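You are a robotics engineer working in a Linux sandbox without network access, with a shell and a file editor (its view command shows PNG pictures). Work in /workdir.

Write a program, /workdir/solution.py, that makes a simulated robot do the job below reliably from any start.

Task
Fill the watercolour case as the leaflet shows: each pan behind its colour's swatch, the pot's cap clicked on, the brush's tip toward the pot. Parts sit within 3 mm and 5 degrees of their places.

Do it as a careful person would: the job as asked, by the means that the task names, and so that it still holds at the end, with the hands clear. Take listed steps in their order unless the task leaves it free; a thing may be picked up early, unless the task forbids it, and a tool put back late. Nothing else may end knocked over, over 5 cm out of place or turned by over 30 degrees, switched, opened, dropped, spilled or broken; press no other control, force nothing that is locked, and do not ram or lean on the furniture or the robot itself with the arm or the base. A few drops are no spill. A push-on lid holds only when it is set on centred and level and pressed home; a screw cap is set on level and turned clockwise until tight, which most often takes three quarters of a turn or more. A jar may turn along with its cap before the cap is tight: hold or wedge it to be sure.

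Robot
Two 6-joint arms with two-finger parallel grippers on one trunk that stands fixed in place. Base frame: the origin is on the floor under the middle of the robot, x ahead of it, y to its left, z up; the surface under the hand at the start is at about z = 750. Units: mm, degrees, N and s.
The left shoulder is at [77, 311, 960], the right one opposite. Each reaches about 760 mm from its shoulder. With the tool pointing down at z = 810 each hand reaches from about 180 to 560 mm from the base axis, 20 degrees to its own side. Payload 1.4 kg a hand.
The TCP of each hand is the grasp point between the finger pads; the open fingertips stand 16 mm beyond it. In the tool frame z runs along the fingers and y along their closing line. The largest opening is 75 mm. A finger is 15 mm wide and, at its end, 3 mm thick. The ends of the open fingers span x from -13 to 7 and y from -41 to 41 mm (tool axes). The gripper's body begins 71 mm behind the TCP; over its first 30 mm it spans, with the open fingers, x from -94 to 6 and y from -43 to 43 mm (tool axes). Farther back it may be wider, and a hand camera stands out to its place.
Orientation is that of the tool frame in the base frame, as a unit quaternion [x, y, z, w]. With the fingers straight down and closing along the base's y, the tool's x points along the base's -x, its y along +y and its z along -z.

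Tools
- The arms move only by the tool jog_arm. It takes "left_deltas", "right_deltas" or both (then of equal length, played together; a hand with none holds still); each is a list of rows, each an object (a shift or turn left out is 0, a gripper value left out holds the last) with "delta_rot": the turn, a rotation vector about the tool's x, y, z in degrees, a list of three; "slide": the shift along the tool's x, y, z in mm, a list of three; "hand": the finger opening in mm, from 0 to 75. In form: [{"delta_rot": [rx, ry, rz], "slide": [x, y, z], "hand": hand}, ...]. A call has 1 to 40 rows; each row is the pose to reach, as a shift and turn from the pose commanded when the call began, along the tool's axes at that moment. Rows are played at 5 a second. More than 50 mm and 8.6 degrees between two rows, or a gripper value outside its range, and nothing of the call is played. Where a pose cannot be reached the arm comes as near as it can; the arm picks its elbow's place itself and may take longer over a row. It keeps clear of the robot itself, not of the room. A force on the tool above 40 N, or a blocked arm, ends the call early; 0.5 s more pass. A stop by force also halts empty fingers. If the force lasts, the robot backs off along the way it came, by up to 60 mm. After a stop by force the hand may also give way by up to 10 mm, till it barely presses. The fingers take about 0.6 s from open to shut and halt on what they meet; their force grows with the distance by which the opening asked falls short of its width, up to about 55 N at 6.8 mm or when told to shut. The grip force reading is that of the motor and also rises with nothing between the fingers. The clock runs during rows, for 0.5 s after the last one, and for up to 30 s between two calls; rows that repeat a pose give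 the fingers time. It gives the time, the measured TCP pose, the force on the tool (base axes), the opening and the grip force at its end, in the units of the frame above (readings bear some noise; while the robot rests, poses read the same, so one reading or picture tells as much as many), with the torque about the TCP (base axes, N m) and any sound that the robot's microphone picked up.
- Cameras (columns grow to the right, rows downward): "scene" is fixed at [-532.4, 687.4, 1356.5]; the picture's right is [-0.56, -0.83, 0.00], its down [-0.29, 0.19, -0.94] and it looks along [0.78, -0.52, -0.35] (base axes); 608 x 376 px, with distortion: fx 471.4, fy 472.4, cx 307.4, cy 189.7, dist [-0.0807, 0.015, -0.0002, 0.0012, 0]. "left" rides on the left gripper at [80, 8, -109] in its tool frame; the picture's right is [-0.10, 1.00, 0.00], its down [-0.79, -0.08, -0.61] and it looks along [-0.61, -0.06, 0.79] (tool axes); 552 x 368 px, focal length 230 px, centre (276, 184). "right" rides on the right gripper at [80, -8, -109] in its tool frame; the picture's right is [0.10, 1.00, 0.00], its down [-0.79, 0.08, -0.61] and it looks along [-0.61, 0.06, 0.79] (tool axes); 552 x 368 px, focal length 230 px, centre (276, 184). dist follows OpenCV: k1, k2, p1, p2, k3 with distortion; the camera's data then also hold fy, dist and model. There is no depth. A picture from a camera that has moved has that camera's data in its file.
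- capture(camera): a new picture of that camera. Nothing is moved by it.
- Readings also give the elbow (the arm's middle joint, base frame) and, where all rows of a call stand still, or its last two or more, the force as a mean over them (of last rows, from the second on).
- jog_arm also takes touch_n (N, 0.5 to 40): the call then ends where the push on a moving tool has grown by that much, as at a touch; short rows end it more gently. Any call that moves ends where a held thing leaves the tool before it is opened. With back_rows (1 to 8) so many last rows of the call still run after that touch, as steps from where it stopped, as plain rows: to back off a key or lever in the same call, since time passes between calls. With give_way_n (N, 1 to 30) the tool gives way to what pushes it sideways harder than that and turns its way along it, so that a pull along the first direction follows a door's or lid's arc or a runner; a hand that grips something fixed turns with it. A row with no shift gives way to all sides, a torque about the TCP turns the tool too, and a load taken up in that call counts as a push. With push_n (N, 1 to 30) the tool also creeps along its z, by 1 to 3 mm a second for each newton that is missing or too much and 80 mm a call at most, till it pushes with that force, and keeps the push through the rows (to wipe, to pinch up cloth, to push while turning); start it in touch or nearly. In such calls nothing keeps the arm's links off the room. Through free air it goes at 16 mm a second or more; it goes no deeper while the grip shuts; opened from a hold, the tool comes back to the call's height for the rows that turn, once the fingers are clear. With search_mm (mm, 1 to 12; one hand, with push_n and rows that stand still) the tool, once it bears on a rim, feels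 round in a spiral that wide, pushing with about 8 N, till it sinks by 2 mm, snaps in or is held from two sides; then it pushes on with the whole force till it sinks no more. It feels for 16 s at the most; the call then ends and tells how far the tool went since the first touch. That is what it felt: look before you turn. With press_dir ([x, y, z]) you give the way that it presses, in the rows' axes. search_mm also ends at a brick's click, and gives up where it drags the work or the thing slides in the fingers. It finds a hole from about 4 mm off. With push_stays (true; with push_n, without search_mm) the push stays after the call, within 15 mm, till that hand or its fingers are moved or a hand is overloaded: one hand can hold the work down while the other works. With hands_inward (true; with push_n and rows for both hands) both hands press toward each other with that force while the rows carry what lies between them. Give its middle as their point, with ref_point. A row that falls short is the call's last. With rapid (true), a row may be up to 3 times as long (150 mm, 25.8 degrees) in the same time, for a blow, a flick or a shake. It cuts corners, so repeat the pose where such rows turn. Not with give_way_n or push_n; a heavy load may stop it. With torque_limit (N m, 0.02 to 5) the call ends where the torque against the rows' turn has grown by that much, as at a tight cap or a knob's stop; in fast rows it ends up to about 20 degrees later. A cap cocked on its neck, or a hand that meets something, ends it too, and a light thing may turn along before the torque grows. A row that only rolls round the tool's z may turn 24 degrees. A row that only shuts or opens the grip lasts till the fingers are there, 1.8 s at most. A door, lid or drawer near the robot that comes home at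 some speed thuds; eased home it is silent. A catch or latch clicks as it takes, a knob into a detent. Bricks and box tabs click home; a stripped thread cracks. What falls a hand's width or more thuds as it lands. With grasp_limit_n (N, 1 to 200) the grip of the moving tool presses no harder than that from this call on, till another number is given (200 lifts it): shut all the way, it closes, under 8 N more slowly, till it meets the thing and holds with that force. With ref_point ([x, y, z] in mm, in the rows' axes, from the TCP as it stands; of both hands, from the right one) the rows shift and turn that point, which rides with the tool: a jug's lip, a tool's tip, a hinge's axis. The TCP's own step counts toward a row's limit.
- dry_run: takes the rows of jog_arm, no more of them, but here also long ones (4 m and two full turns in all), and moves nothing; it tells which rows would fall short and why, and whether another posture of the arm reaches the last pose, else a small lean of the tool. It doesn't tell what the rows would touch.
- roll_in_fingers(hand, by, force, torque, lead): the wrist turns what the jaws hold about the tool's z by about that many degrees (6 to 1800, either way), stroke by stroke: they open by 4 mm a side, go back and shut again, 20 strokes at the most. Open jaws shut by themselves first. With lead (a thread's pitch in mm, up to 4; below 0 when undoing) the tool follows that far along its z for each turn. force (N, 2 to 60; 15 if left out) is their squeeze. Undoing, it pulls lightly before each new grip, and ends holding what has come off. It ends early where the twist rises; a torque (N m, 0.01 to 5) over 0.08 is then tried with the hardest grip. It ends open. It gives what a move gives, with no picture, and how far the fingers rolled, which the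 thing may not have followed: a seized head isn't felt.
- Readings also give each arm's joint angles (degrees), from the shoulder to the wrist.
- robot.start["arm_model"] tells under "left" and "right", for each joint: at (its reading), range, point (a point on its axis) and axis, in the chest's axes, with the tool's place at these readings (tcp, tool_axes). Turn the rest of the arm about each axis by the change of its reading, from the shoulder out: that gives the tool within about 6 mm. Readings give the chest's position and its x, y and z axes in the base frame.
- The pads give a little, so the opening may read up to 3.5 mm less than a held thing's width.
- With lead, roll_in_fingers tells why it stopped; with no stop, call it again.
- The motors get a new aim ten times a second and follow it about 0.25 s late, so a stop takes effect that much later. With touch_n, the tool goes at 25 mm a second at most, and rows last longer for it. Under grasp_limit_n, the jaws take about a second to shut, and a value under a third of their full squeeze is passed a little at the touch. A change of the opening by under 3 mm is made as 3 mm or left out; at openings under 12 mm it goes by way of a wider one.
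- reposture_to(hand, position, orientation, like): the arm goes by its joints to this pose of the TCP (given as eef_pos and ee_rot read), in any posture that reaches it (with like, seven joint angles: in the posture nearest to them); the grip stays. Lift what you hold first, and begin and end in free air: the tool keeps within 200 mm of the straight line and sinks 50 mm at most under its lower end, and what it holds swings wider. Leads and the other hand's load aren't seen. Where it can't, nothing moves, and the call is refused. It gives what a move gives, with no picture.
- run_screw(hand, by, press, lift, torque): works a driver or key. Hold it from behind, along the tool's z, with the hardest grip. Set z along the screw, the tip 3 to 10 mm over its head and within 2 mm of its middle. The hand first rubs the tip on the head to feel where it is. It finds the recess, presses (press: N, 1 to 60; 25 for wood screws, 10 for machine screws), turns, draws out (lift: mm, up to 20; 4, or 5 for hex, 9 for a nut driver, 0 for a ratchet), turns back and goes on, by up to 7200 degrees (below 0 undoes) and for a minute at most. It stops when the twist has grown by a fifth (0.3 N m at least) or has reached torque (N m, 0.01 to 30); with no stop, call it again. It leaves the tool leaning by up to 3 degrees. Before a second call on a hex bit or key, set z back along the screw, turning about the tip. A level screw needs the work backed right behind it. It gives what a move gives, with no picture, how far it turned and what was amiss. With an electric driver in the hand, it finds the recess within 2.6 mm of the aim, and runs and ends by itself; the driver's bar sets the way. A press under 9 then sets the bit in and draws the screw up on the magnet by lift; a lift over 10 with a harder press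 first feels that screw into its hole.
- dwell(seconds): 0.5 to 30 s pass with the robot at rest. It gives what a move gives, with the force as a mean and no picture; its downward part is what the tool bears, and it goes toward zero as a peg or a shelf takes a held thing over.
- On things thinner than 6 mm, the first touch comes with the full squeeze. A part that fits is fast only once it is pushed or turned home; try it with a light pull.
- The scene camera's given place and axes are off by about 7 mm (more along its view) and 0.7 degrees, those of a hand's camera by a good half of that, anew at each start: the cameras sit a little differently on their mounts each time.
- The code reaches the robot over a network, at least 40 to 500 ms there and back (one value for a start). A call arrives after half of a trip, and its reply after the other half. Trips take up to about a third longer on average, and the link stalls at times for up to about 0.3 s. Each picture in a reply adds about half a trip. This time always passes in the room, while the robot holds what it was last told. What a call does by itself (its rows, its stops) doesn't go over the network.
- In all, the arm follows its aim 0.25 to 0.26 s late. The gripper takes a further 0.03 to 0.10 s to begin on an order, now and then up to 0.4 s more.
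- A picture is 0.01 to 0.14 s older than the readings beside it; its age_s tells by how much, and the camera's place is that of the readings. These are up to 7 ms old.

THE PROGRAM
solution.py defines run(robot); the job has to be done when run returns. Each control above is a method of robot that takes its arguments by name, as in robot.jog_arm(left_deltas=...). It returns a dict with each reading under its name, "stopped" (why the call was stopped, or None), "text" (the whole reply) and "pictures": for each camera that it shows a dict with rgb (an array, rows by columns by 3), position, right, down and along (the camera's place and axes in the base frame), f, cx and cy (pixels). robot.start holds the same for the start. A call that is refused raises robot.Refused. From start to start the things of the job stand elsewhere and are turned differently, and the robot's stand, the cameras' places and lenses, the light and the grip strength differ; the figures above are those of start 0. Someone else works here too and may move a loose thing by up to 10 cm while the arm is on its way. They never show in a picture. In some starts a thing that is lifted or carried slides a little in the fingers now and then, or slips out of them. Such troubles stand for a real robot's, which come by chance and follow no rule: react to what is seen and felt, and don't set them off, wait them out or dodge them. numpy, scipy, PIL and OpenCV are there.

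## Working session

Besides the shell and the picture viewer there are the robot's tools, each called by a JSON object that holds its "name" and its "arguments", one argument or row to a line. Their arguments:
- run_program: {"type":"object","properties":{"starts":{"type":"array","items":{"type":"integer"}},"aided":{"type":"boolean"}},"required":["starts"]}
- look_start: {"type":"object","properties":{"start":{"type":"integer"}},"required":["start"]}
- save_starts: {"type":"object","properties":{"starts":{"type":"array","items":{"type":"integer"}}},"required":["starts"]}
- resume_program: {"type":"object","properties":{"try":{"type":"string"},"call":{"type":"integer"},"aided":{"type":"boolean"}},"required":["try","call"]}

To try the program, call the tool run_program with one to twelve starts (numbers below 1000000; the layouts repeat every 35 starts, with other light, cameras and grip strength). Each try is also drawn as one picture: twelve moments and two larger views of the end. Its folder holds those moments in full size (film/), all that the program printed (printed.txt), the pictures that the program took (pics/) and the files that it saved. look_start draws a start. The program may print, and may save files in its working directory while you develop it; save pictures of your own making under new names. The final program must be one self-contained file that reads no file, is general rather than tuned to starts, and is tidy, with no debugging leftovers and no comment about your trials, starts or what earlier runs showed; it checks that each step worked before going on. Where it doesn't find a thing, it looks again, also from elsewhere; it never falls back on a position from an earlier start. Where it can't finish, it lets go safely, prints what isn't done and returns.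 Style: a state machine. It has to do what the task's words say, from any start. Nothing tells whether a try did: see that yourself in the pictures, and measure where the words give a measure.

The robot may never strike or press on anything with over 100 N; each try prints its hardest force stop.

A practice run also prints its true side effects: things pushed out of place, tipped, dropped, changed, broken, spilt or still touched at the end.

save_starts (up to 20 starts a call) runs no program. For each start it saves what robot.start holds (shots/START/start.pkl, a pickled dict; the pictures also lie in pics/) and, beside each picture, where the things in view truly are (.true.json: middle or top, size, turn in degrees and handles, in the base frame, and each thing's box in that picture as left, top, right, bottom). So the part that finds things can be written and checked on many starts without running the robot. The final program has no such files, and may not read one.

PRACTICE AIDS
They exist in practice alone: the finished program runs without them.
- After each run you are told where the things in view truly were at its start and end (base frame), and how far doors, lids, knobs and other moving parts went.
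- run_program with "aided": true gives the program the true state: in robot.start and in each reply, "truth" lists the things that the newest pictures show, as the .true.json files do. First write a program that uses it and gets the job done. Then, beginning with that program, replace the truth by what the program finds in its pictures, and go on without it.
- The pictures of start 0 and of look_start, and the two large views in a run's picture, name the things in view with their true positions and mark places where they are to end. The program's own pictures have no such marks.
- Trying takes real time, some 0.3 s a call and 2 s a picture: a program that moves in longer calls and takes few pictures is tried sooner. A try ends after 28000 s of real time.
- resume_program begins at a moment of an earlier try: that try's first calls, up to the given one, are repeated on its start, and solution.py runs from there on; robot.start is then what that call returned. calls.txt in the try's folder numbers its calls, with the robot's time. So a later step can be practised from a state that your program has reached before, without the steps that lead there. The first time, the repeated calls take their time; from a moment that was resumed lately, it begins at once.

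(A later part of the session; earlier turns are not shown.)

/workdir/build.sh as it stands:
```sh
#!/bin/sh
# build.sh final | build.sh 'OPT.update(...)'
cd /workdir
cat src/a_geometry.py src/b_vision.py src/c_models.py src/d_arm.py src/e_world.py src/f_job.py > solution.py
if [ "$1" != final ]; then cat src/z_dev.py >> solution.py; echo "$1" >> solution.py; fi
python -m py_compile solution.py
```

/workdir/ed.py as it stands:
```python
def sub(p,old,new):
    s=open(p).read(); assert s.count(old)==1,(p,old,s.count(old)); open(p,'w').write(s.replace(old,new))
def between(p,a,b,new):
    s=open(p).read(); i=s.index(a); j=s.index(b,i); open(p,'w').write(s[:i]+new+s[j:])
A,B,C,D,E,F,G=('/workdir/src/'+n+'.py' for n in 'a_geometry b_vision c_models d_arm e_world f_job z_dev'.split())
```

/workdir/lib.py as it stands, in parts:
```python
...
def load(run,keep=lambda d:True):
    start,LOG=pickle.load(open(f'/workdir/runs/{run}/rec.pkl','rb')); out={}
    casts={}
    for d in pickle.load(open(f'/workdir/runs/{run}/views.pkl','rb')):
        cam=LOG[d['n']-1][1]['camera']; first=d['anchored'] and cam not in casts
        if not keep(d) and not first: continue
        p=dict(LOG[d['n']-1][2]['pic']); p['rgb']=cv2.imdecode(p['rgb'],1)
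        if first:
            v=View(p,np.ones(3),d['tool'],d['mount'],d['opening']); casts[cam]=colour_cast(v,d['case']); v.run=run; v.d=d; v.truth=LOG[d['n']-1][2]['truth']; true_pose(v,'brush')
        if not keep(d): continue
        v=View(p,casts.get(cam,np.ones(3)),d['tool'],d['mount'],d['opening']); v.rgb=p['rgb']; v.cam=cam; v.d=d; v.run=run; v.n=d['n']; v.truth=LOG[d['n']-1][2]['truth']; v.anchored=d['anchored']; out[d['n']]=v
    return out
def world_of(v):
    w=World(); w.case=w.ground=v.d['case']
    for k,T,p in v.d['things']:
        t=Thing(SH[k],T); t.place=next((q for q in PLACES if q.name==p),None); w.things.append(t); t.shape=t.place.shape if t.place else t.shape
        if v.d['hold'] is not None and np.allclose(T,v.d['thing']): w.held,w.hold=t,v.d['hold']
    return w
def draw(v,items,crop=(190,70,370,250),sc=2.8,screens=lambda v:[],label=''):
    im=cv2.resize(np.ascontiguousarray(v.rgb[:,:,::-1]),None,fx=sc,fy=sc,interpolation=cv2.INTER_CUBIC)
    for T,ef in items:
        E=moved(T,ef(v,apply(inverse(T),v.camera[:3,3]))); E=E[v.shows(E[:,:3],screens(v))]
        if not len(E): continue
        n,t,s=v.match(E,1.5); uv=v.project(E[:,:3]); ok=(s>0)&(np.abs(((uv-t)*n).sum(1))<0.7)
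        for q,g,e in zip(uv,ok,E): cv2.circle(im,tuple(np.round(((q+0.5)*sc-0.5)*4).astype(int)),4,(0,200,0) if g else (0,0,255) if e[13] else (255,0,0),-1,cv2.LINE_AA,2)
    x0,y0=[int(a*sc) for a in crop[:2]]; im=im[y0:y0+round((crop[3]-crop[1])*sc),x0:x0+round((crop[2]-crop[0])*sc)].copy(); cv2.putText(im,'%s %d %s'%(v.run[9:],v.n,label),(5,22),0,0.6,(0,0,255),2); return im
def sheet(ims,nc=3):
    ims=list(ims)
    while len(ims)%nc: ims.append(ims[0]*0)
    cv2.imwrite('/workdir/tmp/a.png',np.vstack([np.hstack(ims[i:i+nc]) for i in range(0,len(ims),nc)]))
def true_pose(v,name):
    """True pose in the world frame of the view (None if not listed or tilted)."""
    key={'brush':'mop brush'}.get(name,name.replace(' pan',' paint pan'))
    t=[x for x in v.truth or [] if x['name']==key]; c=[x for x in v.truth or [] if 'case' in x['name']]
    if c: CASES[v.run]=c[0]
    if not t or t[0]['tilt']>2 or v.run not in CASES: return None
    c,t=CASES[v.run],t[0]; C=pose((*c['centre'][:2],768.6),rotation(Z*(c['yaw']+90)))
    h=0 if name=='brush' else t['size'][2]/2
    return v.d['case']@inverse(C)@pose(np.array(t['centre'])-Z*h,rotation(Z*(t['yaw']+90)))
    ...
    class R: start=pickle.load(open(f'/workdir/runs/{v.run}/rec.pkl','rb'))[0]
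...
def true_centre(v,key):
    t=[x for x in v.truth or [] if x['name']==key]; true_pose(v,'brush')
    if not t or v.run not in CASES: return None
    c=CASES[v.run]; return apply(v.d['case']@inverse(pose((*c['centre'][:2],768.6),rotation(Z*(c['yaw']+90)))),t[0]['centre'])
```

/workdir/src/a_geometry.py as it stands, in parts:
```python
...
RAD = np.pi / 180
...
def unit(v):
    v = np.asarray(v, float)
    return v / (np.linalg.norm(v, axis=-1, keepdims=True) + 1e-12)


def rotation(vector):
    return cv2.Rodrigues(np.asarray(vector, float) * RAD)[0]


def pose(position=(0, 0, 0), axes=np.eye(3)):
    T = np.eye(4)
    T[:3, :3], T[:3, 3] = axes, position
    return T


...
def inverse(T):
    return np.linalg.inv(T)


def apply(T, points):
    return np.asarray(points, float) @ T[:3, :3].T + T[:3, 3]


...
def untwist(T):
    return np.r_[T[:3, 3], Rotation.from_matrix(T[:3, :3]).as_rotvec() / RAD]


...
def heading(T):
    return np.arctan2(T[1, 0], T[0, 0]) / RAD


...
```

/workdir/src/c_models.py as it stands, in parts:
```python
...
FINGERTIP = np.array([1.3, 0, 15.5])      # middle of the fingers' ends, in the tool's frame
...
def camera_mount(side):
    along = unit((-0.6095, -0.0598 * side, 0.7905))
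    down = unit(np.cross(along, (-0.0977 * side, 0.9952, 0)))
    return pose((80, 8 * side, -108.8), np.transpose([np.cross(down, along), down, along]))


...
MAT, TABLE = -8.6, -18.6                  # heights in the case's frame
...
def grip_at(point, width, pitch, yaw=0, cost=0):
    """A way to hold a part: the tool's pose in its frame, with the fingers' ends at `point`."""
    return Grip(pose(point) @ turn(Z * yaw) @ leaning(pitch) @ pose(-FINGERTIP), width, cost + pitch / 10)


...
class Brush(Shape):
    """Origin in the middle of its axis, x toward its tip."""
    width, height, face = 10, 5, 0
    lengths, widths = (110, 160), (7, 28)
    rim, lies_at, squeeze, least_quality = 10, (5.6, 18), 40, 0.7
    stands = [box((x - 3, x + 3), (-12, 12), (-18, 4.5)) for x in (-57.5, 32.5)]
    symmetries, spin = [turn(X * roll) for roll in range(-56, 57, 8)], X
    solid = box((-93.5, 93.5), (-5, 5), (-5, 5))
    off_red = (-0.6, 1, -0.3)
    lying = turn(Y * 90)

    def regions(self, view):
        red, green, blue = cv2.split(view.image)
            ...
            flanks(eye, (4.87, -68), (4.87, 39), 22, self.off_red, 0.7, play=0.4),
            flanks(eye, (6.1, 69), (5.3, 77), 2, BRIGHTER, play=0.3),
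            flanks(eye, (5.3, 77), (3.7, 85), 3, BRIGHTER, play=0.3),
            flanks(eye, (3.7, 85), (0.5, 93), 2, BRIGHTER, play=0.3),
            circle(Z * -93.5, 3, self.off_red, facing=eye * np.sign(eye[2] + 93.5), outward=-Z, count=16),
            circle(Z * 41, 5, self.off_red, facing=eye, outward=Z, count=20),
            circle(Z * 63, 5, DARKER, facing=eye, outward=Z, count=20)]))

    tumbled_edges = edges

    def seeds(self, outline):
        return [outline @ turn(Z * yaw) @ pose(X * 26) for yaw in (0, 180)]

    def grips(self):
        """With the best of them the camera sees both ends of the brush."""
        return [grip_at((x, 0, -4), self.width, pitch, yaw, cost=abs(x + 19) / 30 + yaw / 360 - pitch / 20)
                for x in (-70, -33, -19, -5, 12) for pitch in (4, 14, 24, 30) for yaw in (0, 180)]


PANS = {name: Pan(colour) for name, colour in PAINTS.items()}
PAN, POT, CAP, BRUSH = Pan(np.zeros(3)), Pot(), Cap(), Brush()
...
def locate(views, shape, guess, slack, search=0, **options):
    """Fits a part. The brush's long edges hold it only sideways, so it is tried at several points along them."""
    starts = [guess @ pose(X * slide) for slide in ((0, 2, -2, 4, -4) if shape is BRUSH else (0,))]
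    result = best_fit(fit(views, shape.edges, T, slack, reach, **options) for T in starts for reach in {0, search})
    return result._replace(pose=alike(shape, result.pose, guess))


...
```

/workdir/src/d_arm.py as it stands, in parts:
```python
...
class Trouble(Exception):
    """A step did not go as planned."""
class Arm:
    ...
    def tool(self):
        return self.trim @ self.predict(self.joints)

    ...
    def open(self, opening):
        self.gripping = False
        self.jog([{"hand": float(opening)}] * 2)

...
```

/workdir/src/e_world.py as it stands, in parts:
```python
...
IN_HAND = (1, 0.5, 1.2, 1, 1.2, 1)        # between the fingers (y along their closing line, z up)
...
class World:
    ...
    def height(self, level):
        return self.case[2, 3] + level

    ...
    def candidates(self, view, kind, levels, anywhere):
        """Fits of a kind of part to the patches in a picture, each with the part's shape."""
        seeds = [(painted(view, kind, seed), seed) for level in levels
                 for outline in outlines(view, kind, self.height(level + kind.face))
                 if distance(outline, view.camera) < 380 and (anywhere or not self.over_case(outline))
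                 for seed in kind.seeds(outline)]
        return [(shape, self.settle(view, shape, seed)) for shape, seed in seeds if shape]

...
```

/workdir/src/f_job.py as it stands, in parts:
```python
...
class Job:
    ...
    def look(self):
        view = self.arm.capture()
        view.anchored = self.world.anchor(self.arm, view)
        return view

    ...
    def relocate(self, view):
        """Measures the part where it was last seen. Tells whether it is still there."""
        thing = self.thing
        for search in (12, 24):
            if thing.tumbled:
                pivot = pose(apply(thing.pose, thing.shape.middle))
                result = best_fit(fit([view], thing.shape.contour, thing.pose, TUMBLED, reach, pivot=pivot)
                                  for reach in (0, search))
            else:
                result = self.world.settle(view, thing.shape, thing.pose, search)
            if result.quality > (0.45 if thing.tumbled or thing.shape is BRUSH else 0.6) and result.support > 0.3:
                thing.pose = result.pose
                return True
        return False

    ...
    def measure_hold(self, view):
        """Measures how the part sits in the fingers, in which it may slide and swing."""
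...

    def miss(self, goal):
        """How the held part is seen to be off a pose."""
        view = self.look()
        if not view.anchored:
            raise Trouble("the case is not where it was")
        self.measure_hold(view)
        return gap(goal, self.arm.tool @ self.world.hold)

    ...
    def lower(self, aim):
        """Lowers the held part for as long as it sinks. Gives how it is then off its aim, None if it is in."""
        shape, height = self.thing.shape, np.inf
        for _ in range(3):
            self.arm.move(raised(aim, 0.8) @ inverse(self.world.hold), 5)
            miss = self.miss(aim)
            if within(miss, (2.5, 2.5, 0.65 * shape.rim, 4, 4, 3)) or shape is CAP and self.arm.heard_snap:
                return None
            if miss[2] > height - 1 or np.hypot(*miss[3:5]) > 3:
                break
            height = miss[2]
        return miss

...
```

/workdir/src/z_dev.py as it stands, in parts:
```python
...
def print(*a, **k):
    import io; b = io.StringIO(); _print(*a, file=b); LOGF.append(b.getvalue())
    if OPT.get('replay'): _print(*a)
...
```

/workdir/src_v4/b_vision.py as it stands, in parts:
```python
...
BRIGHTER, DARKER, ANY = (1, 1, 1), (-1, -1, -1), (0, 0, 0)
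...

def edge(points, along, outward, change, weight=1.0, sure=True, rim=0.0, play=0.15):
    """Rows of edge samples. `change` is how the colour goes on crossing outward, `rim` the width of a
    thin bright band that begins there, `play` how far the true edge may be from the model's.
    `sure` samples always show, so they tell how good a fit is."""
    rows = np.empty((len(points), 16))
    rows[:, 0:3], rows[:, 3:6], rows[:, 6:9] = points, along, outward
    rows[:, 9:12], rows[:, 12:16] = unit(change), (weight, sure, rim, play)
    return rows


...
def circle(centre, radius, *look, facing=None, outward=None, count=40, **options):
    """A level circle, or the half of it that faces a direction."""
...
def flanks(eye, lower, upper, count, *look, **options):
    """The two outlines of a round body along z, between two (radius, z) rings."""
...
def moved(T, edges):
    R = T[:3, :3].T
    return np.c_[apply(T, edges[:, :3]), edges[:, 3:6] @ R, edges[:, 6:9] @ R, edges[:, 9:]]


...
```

View /workdir/tmp/a.png

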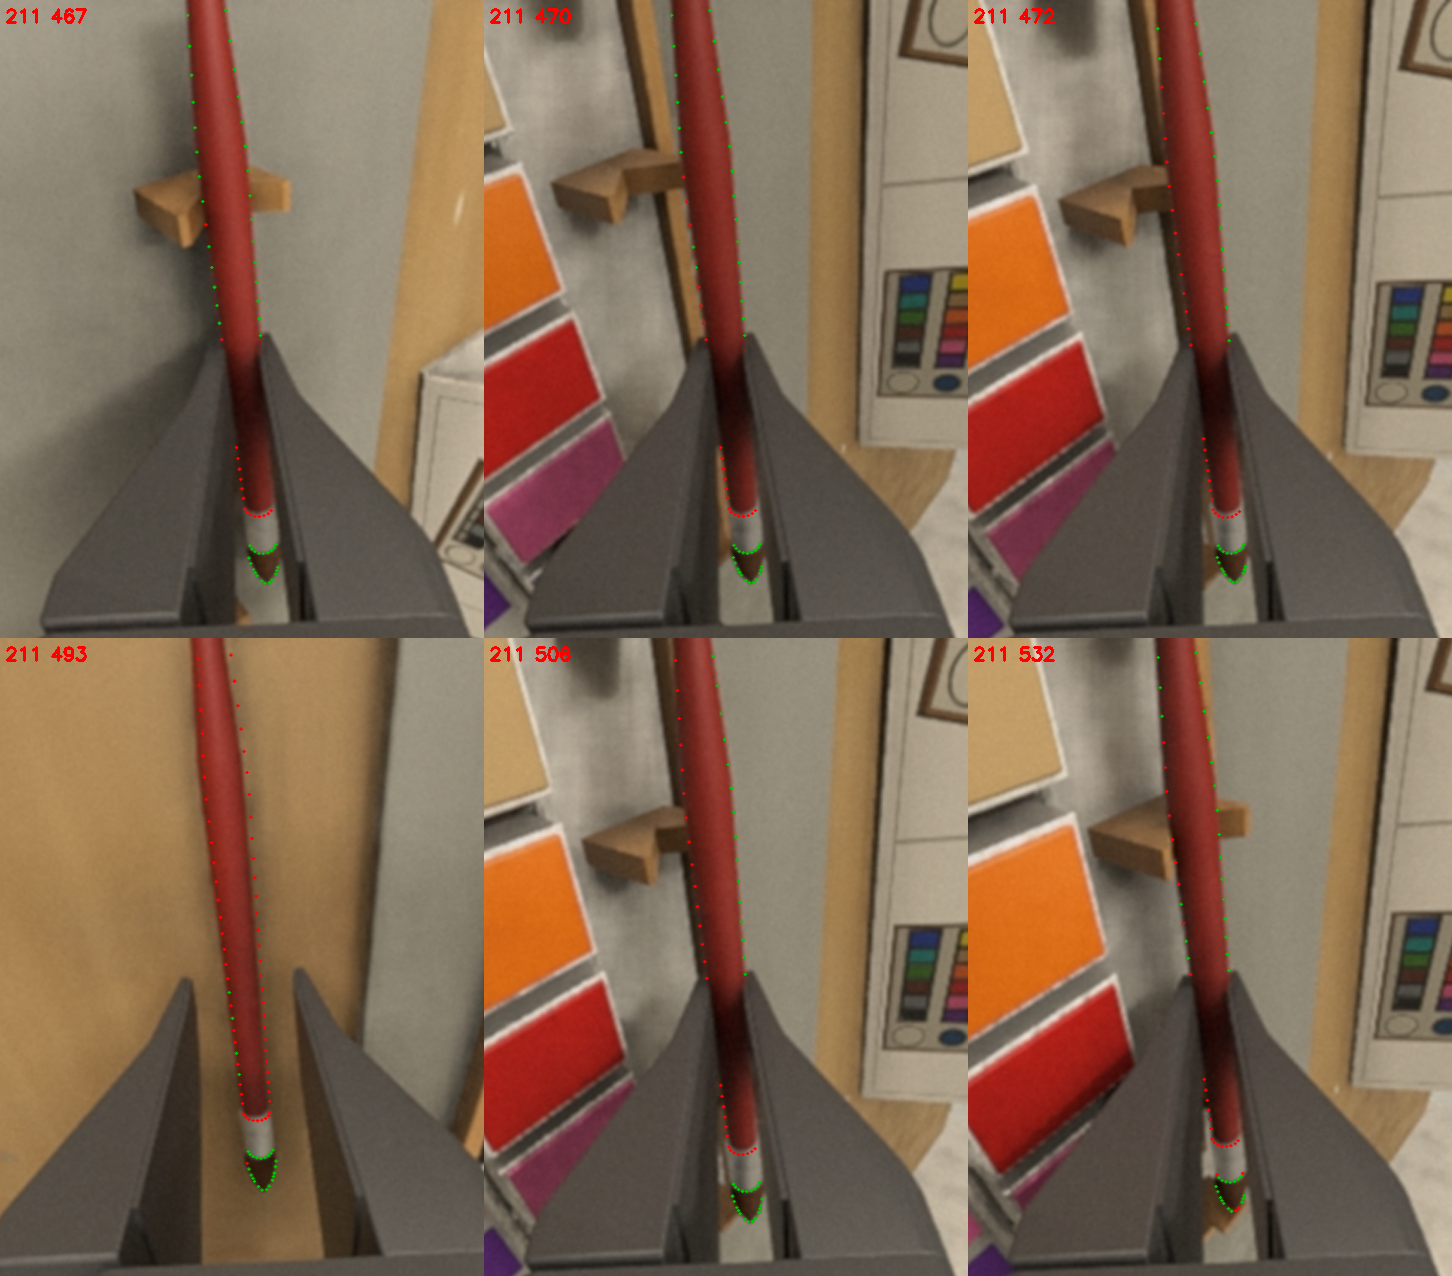

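```bash
cd /workdir && cat > tmp/t24.py <<'EOF'
exec(open('/workdir/lib.py').read())
import re
F=[]
for d in sorted(glob.glob('runs/0[23]*')):
    try: start=pickle.load(open(d+'/rec.pkl','rb'))[0]
    except Exception: continue
    F.append((d[-6:],[round(start['pictures'][k]['f']) for k in ('left','right')],[round(start['pictures'][k]['cy']) for k in ('left','right')]))
    if len(F)>40: break
print(F[-24:])
for f in (215,230,245):
  for pitch in (4,14,24,30):
    o=[]
    for x in (-33,-26,-19,-5):
        g=grip_at((x,0,-4),10,pitch); p=apply(inverse(g.pose@camera_mount(1)),[-93.5,0,0]); o.append(round(184+f*p[1]/p[2]))
    for x in (5,12,19):
        g=grip_at((x,0,-4),10,pitch,180); p=apply(inverse(g.pose@camera_mount(1)),[93.5,0,0]); o.append(round(184+f*p[1]/p[2]))
    print(f,pitch,o)
EOF
OMP_NUM_THREADS=1 python tmp/t24.py; grep -h "^left err" runs/03*/log.txt | sed 's/.*mount//'
```

```text
 [-1.35  2.05 -1.53  0.21 -0.12 -0.17]
 [3.97 3.01 6.96 0.12 0.17 0.09]
 [-0.12 -1.74  9.48  0.03 -0.18  0.3 ]
 [-1.28  1.49  2.06  0.21  0.24 -0.13]
 [-0.56  1.56 -2.65  0.13 -0.    0.22]
 [ 2.03  1.11 -9.66  0.17  0.   -0.14]
 [ 1.69  0.54 -1.09  0.07 -0.12  0.23]
 [ 1.21  0.07  1.49  0.04  0.1  -0.26]
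 [ 1.95 -0.81  1.06 -0.05  0.04  0.16]
 [ 1.31 -4.81  3.34  0.08 -0.08  0.06]
 [ 2.35  0.25 -0.66 -0.14 -0.35 -0.15]
 [-0.53 -0.73 -9.25  0.05 -0.15 -0.13]
 [-2.38 -0.65 -0.67  0.15  0.27 -0.01]
 [ 0.12  0.68  1.6  -0.36  0.03  0.04]
 [-2.49  1.12 13.29  0.32 -0.18 -0.19]
 [-1.29  0.41  3.23 -0.17  0.33 -0.08]Traceback (most recent call last):
  File "/workdir/tmp/t24.py", line 7, in <module>
    F.append((d[-6:],[round(start['pictures'][k]['f']) for k in ('left','right')],[round(start['pictures'][k]['cy']) for k in ('left','right')]))
                            ~~~~~~~~~~~~~~~~~^^^
KeyError: 'left'
```

```bash
cd /workdir && cat > tmp/t23.py <<'EOF'
exec(open('/workdir/lib.py').read())
def mk(r1=41,r2=63,R=4.87,re=3.05,gain=2,end=-93.5):
    def edges(self,view,eye):
        eye = apply(inverse(self.lying), eye)
        e=moved(self.lying, np.vstack([
            flanks(eye, (re, -93), (R, -68), 6, self.off_red, play=0.4),
            flanks(eye, (R, -68), (R, 39), 22, self.off_red, 0.7, play=0.4),
            flanks(eye, (6.1, 69), (5.3, 77), 2, BRIGHTER, play=0.3),
            flanks(eye, (5.3, 77), (3.7, 85), 3, BRIGHTER, play=0.3),
            flanks(eye, (3.7, 85), (0.5, 93), 2, BRIGHTER, play=0.3),
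            circle(Z * end, 3, self.off_red, facing=eye * np.sign(eye[2] + 93.5), outward=-Z, count=16),
            circle(Z * r1, 5, self.off_red, facing=eye, outward=Z, count=20),
            circle(Z * r2, 5, DARKER, facing=eye, outward=Z, count=20)]))
        red=np.abs(e[:,9:12]-unit(self.off_red)).sum(1)<1e-6
        e[red,9:12]*=gain
        return e
    return edges
VAR=eval(sys.argv[1])
for run in sys.argv[2:]:
    V=load(run,lambda d: d['place']=='brush' and d['state']=='put' and d['anchored'])
    keep=[]
    for n,v in V.items():
        w=world_of(v); tc=true_centre(v,'mop brush')
        if tc is not None and w.held and tc[2]>w.height(17.4)+7: keep.append((v,w,tc))
    keep=keep[:4]; o=[]
    if not keep: continue
    for kw in VAR:
        Brush.edges=mk(**kw); R=[]
        for v,w,tc in keep:
            # start from the true centre, level
            T=v.tool@w.hold; T=pose(tc-T[:3,3])@T
            r=locate([v],BRUSH,T,(2,0.5,2,1,1.2,1),reaches=(4,3,2,2),pivot=v.tool@pose(FINGERTIP-4*Z,rotation(Y*np.arctan2(v.tool[2,0],v.tool[2,2])/RAD)))
            R.append((r.score,*(r.pose[:3,3]-tc)[1:]))
        o.append('%.2f %4.1f %4.1f'%tuple(np.mean(R,0)))
    v=keep[0][0]; print(run[4:],v.cam[0],'%2.0f'%(np.arcsin(abs(v.tool[1,2]))/RAD),*o,sep=' | ')
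EOF
V="[{},dict(r1=40,r2=63.6),dict(r1=40,r2=63),dict(r1=40,r2=63.6,R=5,re=3.15),dict(r1=39.5,r2=63.6,R=5,re=3.15)]"
R=$(ls runs | grep "^0\(29\|3\)"); A=$(echo "$R" | awk 'NR%2'); B=$(echo "$R" | awk '!(NR%2)')
(OMP_NUM_THREADS=1 python tmp/t23.py "$V" $A > tmp/o1.txt &  OMP_NUM_THREADS=1 python tmp/t23.py "$V" $B > tmp/o2.txt; wait); cat tmp/o1.txt tmp/o2.txt | sort -t'|' -k2,3
```

```text
start141 | l |  2 | 0.73 -0.1 -0.2 | 0.78 -0.0  0.2 | 0.75 -0.0  0.2 | 0.75 -0.0  0.2 | 0.75 -0.0  0.4
start151 | l |  2 | 0.70  0.2 -0.3 | 0.77  0.2 -0.0 | 0.75  0.2 -0.0 | 0.74  0.2 -0.1 | 0.73  0.2  0.1
start145 | l |  3 | 0.78 -0.5  0.2 | 0.83 -0.4  0.8 | 0.81 -0.5  0.7 | 0.79 -0.4  0.7 | 0.78 -0.4  0.9
start148 | l |  3 | 0.87 -0.5 -0.1 | 0.91 -0.4  0.4 | 0.90 -0.4  0.4 | 0.89 -0.4  0.3 | 0.87 -0.4  0.4
start211 | l |  3 | 0.67 -1.5 -0.4 | 0.73 -1.7 -0.3 | 0.70 -1.7 -0.3 | 0.72 -2.5 -0.7 | 0.73 -2.7 -0.6
start200 | l |  4 | 0.60 -0.9 -0.0 | 0.68 -0.9  0.1 | 0.66 -1.0  0.1 | 0.67 -0.9  0.1 | 0.68 -0.8  0.3
start149 | l |  5 | 0.73 -0.7  0.0 | 0.79 -0.6  0.5 | 0.76 -0.6  0.5 | 0.76 -0.6  0.5 | 0.76 -0.5  0.7
start153 | l |  5 | 0.85 -0.4  0.0 | 0.92 -0.4  0.5 | 0.89 -0.4  0.5 | 0.89 -0.4  0.4 | 0.88 -0.3  0.7
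start157 | l |  5 | 0.72 -0.0 -0.2 | 0.78  0.1  0.2 | 0.75  0.1  0.2 | 0.75  0.1  0.1 | 0.75  0.1  0.3
start165 | l |  5 | 0.73 -0.5 -0.3 | 0.80 -0.5  0.0 | 0.76 -0.5  0.1 | 0.77 -0.5  0.0 | 0.77 -0.4  0.2
start171 | l |  6 | 0.81 -0.3  0.4 | 0.85 -0.2  0.8 | 0.85 -0.3  0.7 | 0.83 -0.3  0.6 | 0.82 -0.2  0.8
start192 | l |  6 | 0.70 -0.4 -0.4 | 0.75 -0.4 -0.0 | 0.73 -0.4  0.1 | 0.72 -0.4 -0.1 | 0.72 -0.3  0.2
start155 | l | 15 | 0.86 -0.9 -0.2 | 0.91 -0.6  0.2 | 0.89 -0.6  0.2 | 0.89 -0.8 -0.0 | 0.89 -0.6  0.3
start162 | l | 23 | 0.84 -1.0 -0.3 | 0.87 -1.0 -0.1 | 0.86 -0.9 -0.1 | 0.87 -1.1 -0.3 | 0.87 -1.0 -0.1
start197 | l | 23 | 0.77 -2.2 -0.6 | 0.78 -1.6 -0.0 | 0.77 -1.6 -0.0 | 0.76 -2.1 -0.4 | 0.76 -2.1 -0.3
start193 | l | 30 | 0.83 -3.0 -0.1 | 0.86 -2.4  0.1 | 0.85 -2.4  0.1 | 0.87 -3.6 -0.3 | 0.88 -3.5 -0.3
start158 | l | 31 | 0.82 -1.6 -0.0 | 0.84 -1.4  0.2 | 0.83 -1.6  0.1 | 0.84 -2.1 -0.2 | 0.85 -2.1 -0.1
start167 | l | 31 | 0.80 -3.8 -0.5 | 0.83 -4.0 -0.6 | 0.82 -3.8 -0.4 | 0.84 -4.2 -0.7 | 0.84 -4.1 -0.6
start177 | l | 31 | 0.78 -3.6 -0.7 | 0.81 -3.5 -0.7 | 0.80 -3.5 -0.7 | 0.80 -3.7 -0.7 | 0.81 -3.6 -0.7
start212 | l | 31 | 0.77 -2.4  0.1 | 0.79 -2.7  0.0 | 0.78 -2.4  0.2 | 0.80 -3.5 -0.3 | 0.80 -2.8  0.0
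start202 | l | 32 | 0.75 -3.6 -0.7 | 0.78 -3.6 -0.6 | 0.76 -3.5 -0.6 | 0.78 -3.7 -0.7 | 0.79 -3.6 -0.6
start173 | r | 30 | 0.70  1.4 -0.2 | 0.66  1.2  0.5 | 0.66  1.4 -0.1 | 0.65  1.3  0.3 | 0.64  1.3  0.4
start208 | r | 30 | 0.66 -1.7  1.8 | 0.62 -1.2  2.0 | 0.64 -1.3  1.7 | 0.60 -1.1  1.9 | 0.60 -1.1  1.9
```

```bash
cd /workdir && V="[dict(r1=40.2,r2=63.6),dict(r1=40.2,r2=63.6,R=4.75),dict(r1=40.2,r2=63.6,R=4.6),dict(r1=40.2,r2=63.6,re=2.8),dict(r1=40.2,r2=63.6,end=-92.8),dict(r1=40.2,r2=63.6,R=4.7,re=2.9,end=-93)]"
R=$(ls runs | grep "^0\(29\|3\)"); A=$(echo "$R" | awk 'NR%2'); B=$(echo "$R" | awk '!(NR%2)')
(OMP_NUM_THREADS=1 python tmp/t23.py "$V" $A > tmp/o1.txt &  OMP_NUM_THREADS=1 python tmp/t23.py "$V" $B > tmp/o2.txt; wait); cat tmp/o1.txt tmp/o2.txt | sort -t'|' -k2,3 | awk 'NR>12 || NR%2'
```

```text
start141 | l |  2 | 0.78 -0.0  0.1 | 0.78 -0.0  0.1 | 0.77  0.3  0.3 | 0.78 -0.0  0.1 | 0.77  0.7  0.4 | 0.78  0.5  0.4
start145 | l |  3 | 0.83 -0.4  0.7 | 0.83 -0.4  0.7 | 0.82 -0.4  0.8 | 0.83 -0.4  0.7 | 0.82  0.3  1.0 | 0.83  0.1  1.0
start211 | l |  3 | 0.73 -1.6 -0.4 | 0.73 -1.5 -0.3 | 0.72 -0.1  0.3 | 0.72 -1.1 -0.1 | 0.73 -1.6 -0.4 | 0.73 -0.5  0.2
start149 | l |  5 | 0.79 -0.6  0.4 | 0.80 -0.6  0.4 | 0.80 -0.6  0.5 | 0.79 -0.6  0.4 | 0.78  0.2  0.8 | 0.81 -0.1  0.7
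start157 | l |  5 | 0.77  0.1  0.0 | 0.78  0.1  0.1 | 0.76  0.1  0.1 | 0.77  0.1  0.1 | 0.76  0.8  0.4 | 0.78  0.6  0.4
start171 | l |  6 | 0.86 -0.3  0.6 | 0.85 -0.2  0.8 | 0.81 -0.2  0.8 | 0.85 -0.2  0.7 | 0.85  0.4  0.9 | 0.84  0.3  1.1
start155 | l | 15 | 0.90 -0.6  0.1 | 0.90 -0.6  0.2 | 0.88 -0.5  0.2 | 0.90 -0.6  0.2 | 0.90 -0.0  0.2 | 0.90  0.2  0.5
start162 | l | 23 | 0.87 -1.0 -0.2 | 0.85 -0.7  0.1 | 0.81 -0.4  0.3 | 0.85 -0.9 -0.1 | 0.87 -0.3 -0.1 | 0.84 -0.0  0.3
start197 | l | 23 | 0.78 -1.8 -0.2 | 0.78 -1.2  0.2 | 0.76 -1.0  0.3 | 0.77 -1.5 -0.0 | 0.78 -1.3 -0.2 | 0.77 -0.7  0.3
start193 | l | 30 | 0.85 -2.5  0.1 | 0.83 -1.9  0.3 | 0.79 -1.7  0.3 | 0.83 -1.9  0.3 | 0.86 -2.1  0.1 | 0.82 -1.0  0.5
start158 | l | 31 | 0.84 -1.6  0.1 | 0.81 -1.1  0.3 | 0.77 -1.2  0.3 | 0.82 -1.2  0.3 | 0.84 -1.0  0.1 | 0.80 -0.6  0.4
start167 | l | 31 | 0.82 -4.0 -0.6 | 0.80 -3.9 -0.6 | 0.77 -3.1 -0.2 | 0.81 -3.7 -0.5 | 0.84 -3.7 -0.7 | 0.80 -2.8 -0.3
start177 | l | 31 | 0.81 -3.5 -0.7 | 0.79 -3.2 -0.5 | 0.76 -2.9 -0.4 | 0.79 -3.2 -0.5 | 0.81 -2.9 -0.6 | 0.78 -2.4 -0.3
start212 | l | 31 | 0.79 -2.7 -0.0 | 0.77 -2.3  0.2 | 0.74 -1.9  0.3 | 0.78 -2.7  0.0 | 0.80 -1.7  0.2 | 0.77 -1.3  0.4
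start202 | l | 32 | 0.77 -3.6 -0.7 | 0.75 -3.2 -0.5 | 0.73 -2.9 -0.4 | 0.76 -2.7 -0.3 | 0.78 -3.2 -0.7 | 0.75 -1.6  0.0
start173 | r | 30 | 0.66  1.2  0.4 | 0.65  1.1  0.5 | 0.62  1.0  0.7 | 0.65  1.2  0.5 | 0.66  1.4  0.6 | 0.64  1.2  0.7
start208 | r | 30 | 0.62 -1.3  2.0 | 0.63 -1.4  2.1 | 0.62 -1.4  2.1 | 0.62 -1.3  2.0 | 0.62 -1.3  2.1 | 0.63 -1.4  2.1
```

```bash
cd /workdir && cat > tmp/e3.py <<'EOF'
from ed import *
sub(B,'''def edge(points, along, outward, change, weight=1.0, sure=True, rim=0.0, play=0.15):
    """Rows of edge samples. `change` is how the colour goes on crossing outward, `rim` the width of a
    thin bright band that begins there, `play` how far the true edge may be from the model's.
    `sure` samples always show, so they tell how good a fit is."""''','''def edge(points, along, outward, change, weight=1.0, sure=True, rim=0.0, play=0.15, gain=1):
    """Rows of edge samples. `change` is how the colour goes on crossing outward, `gain` makes a faint
    change count, `rim` is the width of a thin bright band that begins there, `play` how far the true
    edge may be from the model's. `sure` samples always show, so they tell how good a fit is."""''')
sub(B,'''unit(change), (weight''','''gain * unit(change), (weight''')
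between(C,'''        eye = apply(inverse(self.lying), eye)
''','''    tumbled_edges = edges

    def seeds''','''        eye = apply(inverse(self.lying), eye)
        end_facing = eye * np.sign(eye[2] + 93)
        return moved(self.lying, np.vstack([
            flanks(eye, (2.9, -93), (4.7, -68), 6, self.off_red, play=0.4, gain=2),
            flanks(eye, (4.7, -68), (4.7, 39), 22, self.off_red, 0.7, play=0.4, gain=2),
            flanks(eye, (6.1, 69), (5.3, 77), 2, BRIGHTER, play=0.3),
            flanks(eye, (5.3, 77), (3.7, 85), 3, BRIGHTER, play=0.3),
            flanks(eye, (3.7, 85), (0.5, 93), 2, BRIGHTER, play=0.3),
            circle(Z * -93, 3, self.off_red, facing=end_facing, outward=-Z, count=16, gain=2),
            circle(Z * 40.2, 5, self.off_red, facing=eye, outward=Z, count=20, gain=2),
            circle(Z * 63.6, 5, DARKER, facing=eye, outward=Z, count=20)]))

''')
sub(C,'''cost=abs(x + 19) / 30 + yaw / 360 - pitch / 20)
                for x in (-70, -33, -19, -5, 12)''','''cost=abs(x + 26) / 40 + yaw / 360 - pitch / 20)
                for x in (-70, -36, -26, -8, 14)''')
sub(C,'''10, (5.6, 18), 40, 0.7''','''10, (5.6, 18), 40, 0.8''')
sub(F,'''(0.45 if thing.tumbled or thing.shape is BRUSH else 0.6)''','''(0.45 if thing.tumbled else 0.6)''')
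sub(F,'''    def miss(self, goal):
        """How the held part is seen to be off a pose."""
        view = self.look()
        if not view.anchored:
            raise Trouble("the case is not where it was")
        self.measure_hold(view)
''','''    def miss(self, goal, hidden=False):
        """How the held part is seen to be off a pose. A hidden part is taken to be held as before."""
        view = self.look()
        if not view.anchored:
            raise Trouble("the case is not where it was")
        if not hidden:
            self.measure_hold(view)
''')
sub(F,'''            miss = self.miss(aim)
''','''            miss = self.miss(aim, hidden=shape is BRUSH)      # its ends go behind the stops
''')
EOF
PYTHONPATH=. python tmp/e3.py && ./build.sh pass
cat > tmp/t25.py <<'EOF'
exec(open('/workdir/lib.py').read())
for run in sys.argv[1:]:
    V=load(run,lambda d: d['state']=='survey' and d['case'] is not None); o=[]
    for n,v in V.items():
        w=world_of(v); w.things=[]
        c=w.candidates(v,BRUSH,[MAT+18],False)
        if c:
            s,r=max(c,key=lambda c:c[1].support); o.append('%d%s q%.2f s%.2f %s'%(n,'A' if v.anchored else '',r.quality,r.support,untwist(inverse(w.case)@r.pose)[[0,1,2,5]].round()))
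            o+=['(other q%.2f s%.2f)'%(x.quality,x.support) for _,x in c if x.quality>0.7 and x.support>0.5 and abs(heading(inverse(x.pose)@r.pose))>20]
    print(run[9:],*o,sep=' | ')
EOF
R=$(ls runs | grep "^0\(3\)"); A=$(echo "$R" | awk 'NR%2'); B=$(echo "$R" | awk '!(NR%2)')
(OMP_NUM_THREADS=1 python tmp/t25.py $A > tmp/o1.txt &  OMP_NUM_THREADS=1 python tmp/t25.py $B > tmp/o2.txt; wait); cat tmp/o1.txt tmp/o2.txt
```

```text
151 | 19 q0.97 s0.97 [101. 261.   9. -90.]
162 | 19A q0.94 s0.94 [101. 258.  10. -90.]
167 | 19A q0.95 s0.95 [101. 257.   9. -90.]
173 | 9A q0.96 s0.86 [101. 258.   9. -90.] | 19A q0.97 s0.97 [101. 257.   9. -90.]
192 | 19A q0.95 s0.95 [101. 258.   9. -90.]
197 | 19A q0.94 s0.94 [102. 257.   9. -91.]
202 | 19A q0.95 s0.95 [101. 258.   9. -90.]
211 | 19 q0.93 s0.93 [102. 259.  10. -90.]
158 | 19A q0.96 s0.96 [100. 258.  10. -90.]
165 | 19A q0.95 s0.95 [101. 257.   9. -90.]
171 | 18A q0.95 s0.95 [102. 258.  10. -91.]
177 | 8A q0.99 s0.82 [102. 259.   9. -90.] | 18 q0.96 s0.96 [100. 261.   8. -90.]
193 | 9A q0.99 s0.82 [101. 259.   9. -90.] | 19 q0.96 s0.96 [101. 262.   8. -90.]
200 | 18 q0.92 s0.92 [101. 259.   8. -91.]
208 | 9A q0.96 s0.86 [101. 259.   9. -90.] | 19A q0.94 s0.94 [101. 258.  10. -90.]
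212 | 9A q0.99 s0.80 [101. 258.   9. -90.] | 19 q0.97 s0.97 [ 98. 261.   8. -90.]
```

```bash
cd /workdir && sed -n '55,68p;80,88p;136,144p' runs/031_start200/log.txt | cut -c1-150; echo; sed -n '110,126p' runs/031_start211/log.txt | cut -c1-150; echo; sed -n 55,72p runs/031_start197/log.txt | cut -c1-150; echo; sed -n '38,52p;142,150p' runs/031_start202/log.txt | cut -c1-150
```

```text
== CHECK yellow pan #81 t 143.2
   #82 A1.8 q0.97 s0.43 sits yellow pan [-0.6 -0.1 -0.2 0.0 0.2 -0.8] q0.89/0.66 seated 0.66 askew 0.85 err[-0.6 0.0 0.4]
== PLAN beige pan left cost 5.8 pitch 34 open 41  cpu 0.4
== PICK beige pan #82 t 143.2
   #84 none q0.44 s0.18 reloc [-79.7 265.3 -7.8 1.4] t1 q1.00/0.90 fz-7.6 miss [-0.3 1.4 43.4] err[0.2 3.2 0.8]
   #86 none q0.61 s0.20 reloc [-79.1 264.3 -8.6 1.1] t0 q1.00/0.85 fz-8.6 miss [1.0 -0.7 18.2] err[0.9 2.3 0.0]
   #88 none q0.72 s0.12 reloc [-80.8 263.6 -8.5 1.3] t1 q0.92/0.75 fz-8.4 miss [-0.8 0.3 -0.8] err[-0.7 1.7 0.1]
   #90 none q0.76 s0.12 SLIP [4.4 8.3 -23.6] q0.97/0.78 w 26.1 err[-2.7 1.7 -7.4]
== PUT beige pan #91 t 159.9
put: the case is not where it was
== RECOVER beige pan #93 t 163.6
== SET_ASIDE beige pan #94 t 167.8
   #101 none q0.45 s0.19 reloc [-163.6 -10.1 -12.2 3.1] t1 q0.81/0.75 fz-7.6 err[-3.7 -2.1 6.4]
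== PLAN beige pan left cost 5.8 pitch 34 open 41  cpu 0.4
   #122 A1.6 q0.76 s0.27 hold [-0.8 -1.6 -0.3] q0.82/0.61 at [0.7 -0.8 4.2 -0.4 -0.4 0.0] err[-0.4 0.3 0.8]
   #124 A0.9 q0.80 s0.29 hold [-0.8 -1.6 -0.3] q0.85/0.63 at [0.6 -0.8 4.2 -0.3 -0.3 0.0] err[-0.5 0.3 0.8]
   #126 A0.8 q0.80 s0.29 hold [-0.7 -1.5 -0.7] q0.81/0.62 at [-1.2 0.5 4.0 0.3 0.3 -0.1] err[-0.2 0.4 0.6]
   #128 A0.4 q0.88 s0.39 hold [-0.5 -1.4 -0.8] q0.81/0.65 at [-0.9 1.4 7.6 0.4 0.6 -0.1] err[-0.9 0.3 0.1]
   #130 A1.0 q0.90 s0.39 SLIP [3.2 7.1 -23.4] q0.89/0.77 at [-5.4 0.5 3.1 -0.3 22.9 0.0] err[-4.0 0.5 -7.0]
put: the case is not where it was
== RECOVER beige pan #132 t 216.7
== SET_ASIDE beige pan #133 t 218.9
   #140 none q0.44 s0.19 reloc [-161.8 -7.8 -13.1 4.4] t0 q1.00/0.86 fz-8.1 err[-4.7 -1.8 5.5]
   #226 A1.0 q0.87 s0.33 SLIP [3.6 6.9 -18.5] q0.95/0.75 at [-3.7 0.4 3.2 1.2 18.2 0.1] err[0.1 0.1 -6.6]
   #228 A2.1 q0.69 s0.11 hold [0.4 -0.4 -0.1] q1.00/0.77 at [2.4 1.8 9.4 -0.7 -13.0 0.3] err[2.3 -0.2 -0.2] TILT13
   #230 A2.3 q0.93 s0.32 hold [0.7 -0.5 -0.2] q0.97/0.77 at [0.0 -0.9 11.9 -0.4 -4.2 -0.2] err[2.3 0.0 -0.5] TILT4
   #232 A0.7 q0.93 s0.35 hold [0.8 -0.5 -0.2] q0.97/0.80 at [0.8 0.1 10.4 -0.5 -1.2 -0.1] err[1.5 0.1 -1.0]
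   #234 A0.4 q0.92 s0.34 hold [4.1 7.0 -18.2] q0.81/0.73 at [-5.7 -0.4 2.9 0.0 17.9 -0.4] err[-1.0 -0.5 -6.9]
put: the case is not where it was
== RECOVER red pan #236 t 372.4
== SET_ASIDE red pan #237 t 374.6
   #244 none q0.73 s0.21 reloc [-163.1 -8.4 -15.0 -1.0] t1 q1.00/0.81 fz-13.2 err[-1.2 -4.4 3.6]

   #178 none q0.44 s0.18 reloc [-78.1 196.8 -7.3 170.5] t1 q1.00/0.83 fz-7.1 miss [-3.5 -0.2 48.5] err[1.8 1.8 1.3]
   #180 none q0.70 s0.12 reloc [-78.3 197.0 -8.2 170.8] t1 q1.00/0.84 fz-8.2 miss [1.1 0.6 16.1] err[1.6 1.9 0.4]
   #182 none q0.77 s0.09 reloc [-78.4 195.7 -8.7 170.3] t0 q1.00/0.75 fz-8.6 miss [0.5 0.2 -0.9] err[1.6 0.7 -0.1]
   #184 none q0.72 s0.08 hold [2.2 -0.4 -0.3] q0.89/0.63 w 26.1 err[1.4 1.2 0.6]
== PUT pink pan #185 t 286.2
   #187 A0.9 q0.94 s0.46 hold [2.6 -0.3 -0.6] q0.91/0.74 at [-0.2 -2.0 28.0 0.1 0.3 -0.8] err[-0.2 -0.1 -0.4]
   #189 A0.2 q0.93 s0.37 SLIP [4.7 8.3 -20.6] q0.95/0.82 at [-5.6 0.8 0.7 0.3 20.2 -0.2] err[-1.5 -0.4 -7.2]
put: the case is not where it was
== RECOVER pink pan #191 t 295.1
== SET_ASIDE pink pan #192 t 297.1
   #199 A2.4 q0.80 s0.26 RELOC FAILED [-167.0 3.2 -9.7 -1.0] t20 q0.14/0.09 fz-12.5 err[0.1 -2.9 8.4]
== SEARCH pink pan #199 t 306.7
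   #203 A1.4 q0.84 s0.62
 ! searched pink pan [-163 5 -19 0 0 168] true ([406.0, 6.0, 759.0], -102.0, 0) err[0.8 -0.9 0.0]
== PLAN pink pan right cost 6.5 pitch 39 open 41  cpu 0.4
== PICK pink pan #203 t 319.3
   #205 A1.3 q0.80 s0.16 reloc [-164.1 5.3 -18.3 167.7] t0 q1.00/0.87 fz-18.2 miss [0.0 0.4 42.8] err[-0.1 -0.7 0.3]

   #81 A0.5 q0.97 s0.40 sits yellow pan [-0.8 0.2 -0.2 0.0 0.2 -1.2] q0.88/0.68 seated 0.68 askew 0.81 err[-0.8 0.2 0.4]
== PLAN beige pan left cost 6.3 pitch 39 open 41  cpu 0.5
== PICK beige pan #81 t 150.0
   #83 none q0.56 s0.21 reloc [-80.8 264.5 -8.5 1.5] t1 q1.00/0.92 fz-8.5 miss [0.2 1.7 46.3] err[-0.8 2.5 0.1]
   #85 none q0.72 s0.11 reloc [-79.8 263.8 -9.0 1.5] t1 q1.00/0.88 fz-9.0 miss [0.6 0.2 16.8] err[0.1 1.7 -0.4]
   #87 none q0.66 s0.08 reloc [-80.0 264.7 -9.3 1.7] t0 q0.93/0.77 fz-9.3 miss [1.1 1.3 1.1] err[-0.1 2.7 -0.7]
   #89 none q0.69 s0.08 hold [0.6 0.9 -0.2] q0.80/0.68 w 26.2 err[-0.2 2.6 -1.4]
== PUT beige pan #90 t 167.0
   #92 A0.8 q0.95 s0.42 SLIP [3.1 8.6 -19.9] q0.97/0.80 at [-7.1 0.7 21.5 1.4 19.7 -0.5] err[-1.1 0.7 -7.4]
put: the part has slipped in the fingers
== RECOVER beige pan #92 t 171.3
== SET_ASIDE beige pan #93 t 174.0
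   #100 none q0.77 s0.23 RELOC FAILED [-164.7 48.4 -8.7 0.0] t20 q0.31/0.31 fz-12.5 err[0.3 -0.9 9.4]
== SEARCH beige pan #100 t 185.3
   #104 A1.2 q0.96 s0.72
 ! searched beige pan [-162 49 -19 0 0 2] true ([408.0, -1.0, 759.0], -89.0, 0) err[-0.1 -0.2 0.0]
== PLAN beige pan left cost 6.3 pitch 39 open 41  cpu 0.4
== PICK beige pan #104 t 198.9

   #45 A3.9 q0.83 s0.14 reloc [3.0 -196.6 -8.6 177.1] t0 q0.92/0.69 fz-8.6 miss [0.5 -0.9 -0.4] err[3.0 -1.6 0.0]
   #47 A0.9 q0.81 s0.14 hold [1.8 -0.2 -1.1] q0.91/0.60 w 26.2 err[1.7 -2.0 -0.4]
== PUT yellow pan #48 t 97.6
   #50 A5.1 q0.97 s0.32 hold [1.8 -0.4 -0.8] q0.93/0.65 at [-1.4 1.1 25.0 -0.6 -0.6 0.4] err[2.4 0.2 -1.4]
   #52 A1.1 q0.90 s0.25 SLIP [6.3 -6.0 -14.6] q0.93/0.70 at [-3.1 -1.0 14.2 -0.7 13.8 0.0] err[3.0 0.2 5.5]
   #54 A1.8 q0.86 s0.14 hold [1.5 -0.5 -0.4] q0.91/0.60 at [6.5 -0.4 2.8 0.3 -10.4 -0.5] err[2.9 0.9 -0.8] TILT10
   #56 A1.1 q0.96 s0.25 hold [1.8 -0.3 -1.2] q0.95/0.59 at [0.9 -1.3 7.0 -0.4 -2.0 -0.6] err[4.6 -0.1 -1.4] TILT3
   #58 A0.5 q0.89 s0.25 hold [1.2 -0.7 0.1] q1.00/0.67 at [0.3 -0.5 7.3 -0.4 -2.0 -0.6] err[4.9 0.6 -1.1]
   #60 A0.7 q0.89 s0.24 hold [6.2 -7.8 -14.1] q0.92/0.70 at [-1.9 1.3 13.1 -0.1 13.8 0.6] err[3.2 0.4 7.4]
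put: the part has slipped in the fingers
== RECOVER yellow pan #60 t 114.8
== SET_ASIDE yellow pan #61 t 117.6
   #68 none q0.58 s0.12 RELOC FAILED [-159.7 105.2 -7.8 0.0] t13 q0.59/0.47 fz-13.0 err[-0.7 3.3 10.6]
== SEARCH yellow pan #68 t 130.3
   #72 A0.9 q0.96 s0.49
== CHECK pink pan #235 t 424.2
   #236 A1.7 q0.96 s0.52 sits pink pan [-1.0 -0.6 -0.1 0.0 -0.2 -0.4] q0.81/0.80 seated 0.80 askew 0.88 err[-1.0 0.2 0.5]
== PLAN purple pan right cost 4.5 pitch 24 open 41  cpu 0.4
== PICK purple pan #236 t 424.2
   #238 none q0.77 s0.25 RELOC FAILED [2.5 -261.4 -8.6 8.5] t0 q0.00/0.00 fz-8.6 miss [1.3 0.4 46.2] err[-36.5 -55.4 0.0]
== SEARCH purple pan #238 t 429.7
   #240 A3.1 q0.80 s0.30
 ! searched purple pan [39 -206 -9 0 0 8] true ([609.0, -306.0, 769.0], -82.0, 0) err[-0.4 -0.1 0.0]
== PLAN purple pan right cost 4.5 pitch 24 open 41  cpu 0.5
```

```bash
cd /workdir && cat > tmp/t26.py <<'EOF'
exec(open('/workdir/lib.py').read())
ims=[]
for run,ns in (('031_start200',(90,226)),('031_start211',(189,)),('031_start197',(92,)),('031_start202',(52,))):
    V=load(run,lambda d: d['n'] in ns)
    allv={d['n']:d for d in pickle.load(open(f'/workdir/runs/{run}/views.pkl','rb'))}
    for n,v in V.items():
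        w=world_of(v); sh=PANS[v.d['place'].split()[0]]
        prev=v.tool@w.hold; nxt=v.tool@allv[min(k for k in allv if k>n)]['hold']
        pinch=v.tool@pose(FINGERTIP-4*Z,rotation(Y*np.arctan2(v.tool[2,0],v.tool[2,2])/RAD))
        a=locate([v],sh,prev,IN_HAND,reaches=(4,3,2,2),pivot=pinch,screens=lambda v:[])
        b=locate([v],sh,nxt,IN_HAND,reaches=(2,2),pivot=pinch,screens=lambda v:[])
        print(run,n,a[1:],b[1:])
        ims+=[draw(v,[(T.pose,sh.edges)],crop=(220,105,335,205),sc=3.3,label='q%.2f s%.2f'%(T.quality,T.score)) for T in (a,b)]
sheet(ims,4)
EOF
OMP_NUM_THREADS=1 python tmp/t26.py
```

```text
031_start200 90 (np.float64(0.8513513513513513), np.float64(0.8513513513513513), np.float64(0.6025702813219881)) (np.float64(0.972972972972973), np.float64(0.972972972972973), np.float64(0.7772670594800046))
031_start200 226 (np.float64(0.8513513513513513), np.float64(0.8513513513513513), np.float64(0.6982486315275911)) (np.float64(0.8918918918918919), np.float64(0.8918918918918919), np.float64(0.7431845145966464))
031_start211 189 (np.float64(0.8783783783783784), np.float64(0.8783783783783784), np.float64(0.6595286065076302)) (np.float64(0.9324324324324325), np.float64(0.9324324324324325), np.float64(0.8257217015371414))
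031_start197 92 (np.float64(0.8243243243243243), np.float64(0.8243243243243243), np.float64(0.6766048278616273)) (np.float64(0.9864864864864865), np.float64(0.9864864864864865), np.float64(0.796254265264454))
031_start202 52 (np.float64(0.8378378378378378), np.float64(0.8378378378378378), np.float64(0.536828643157458)) (np.float64(0.9324324324324325), np.float64(0.9324324324324325), np.float64(0.68718713801714))
```

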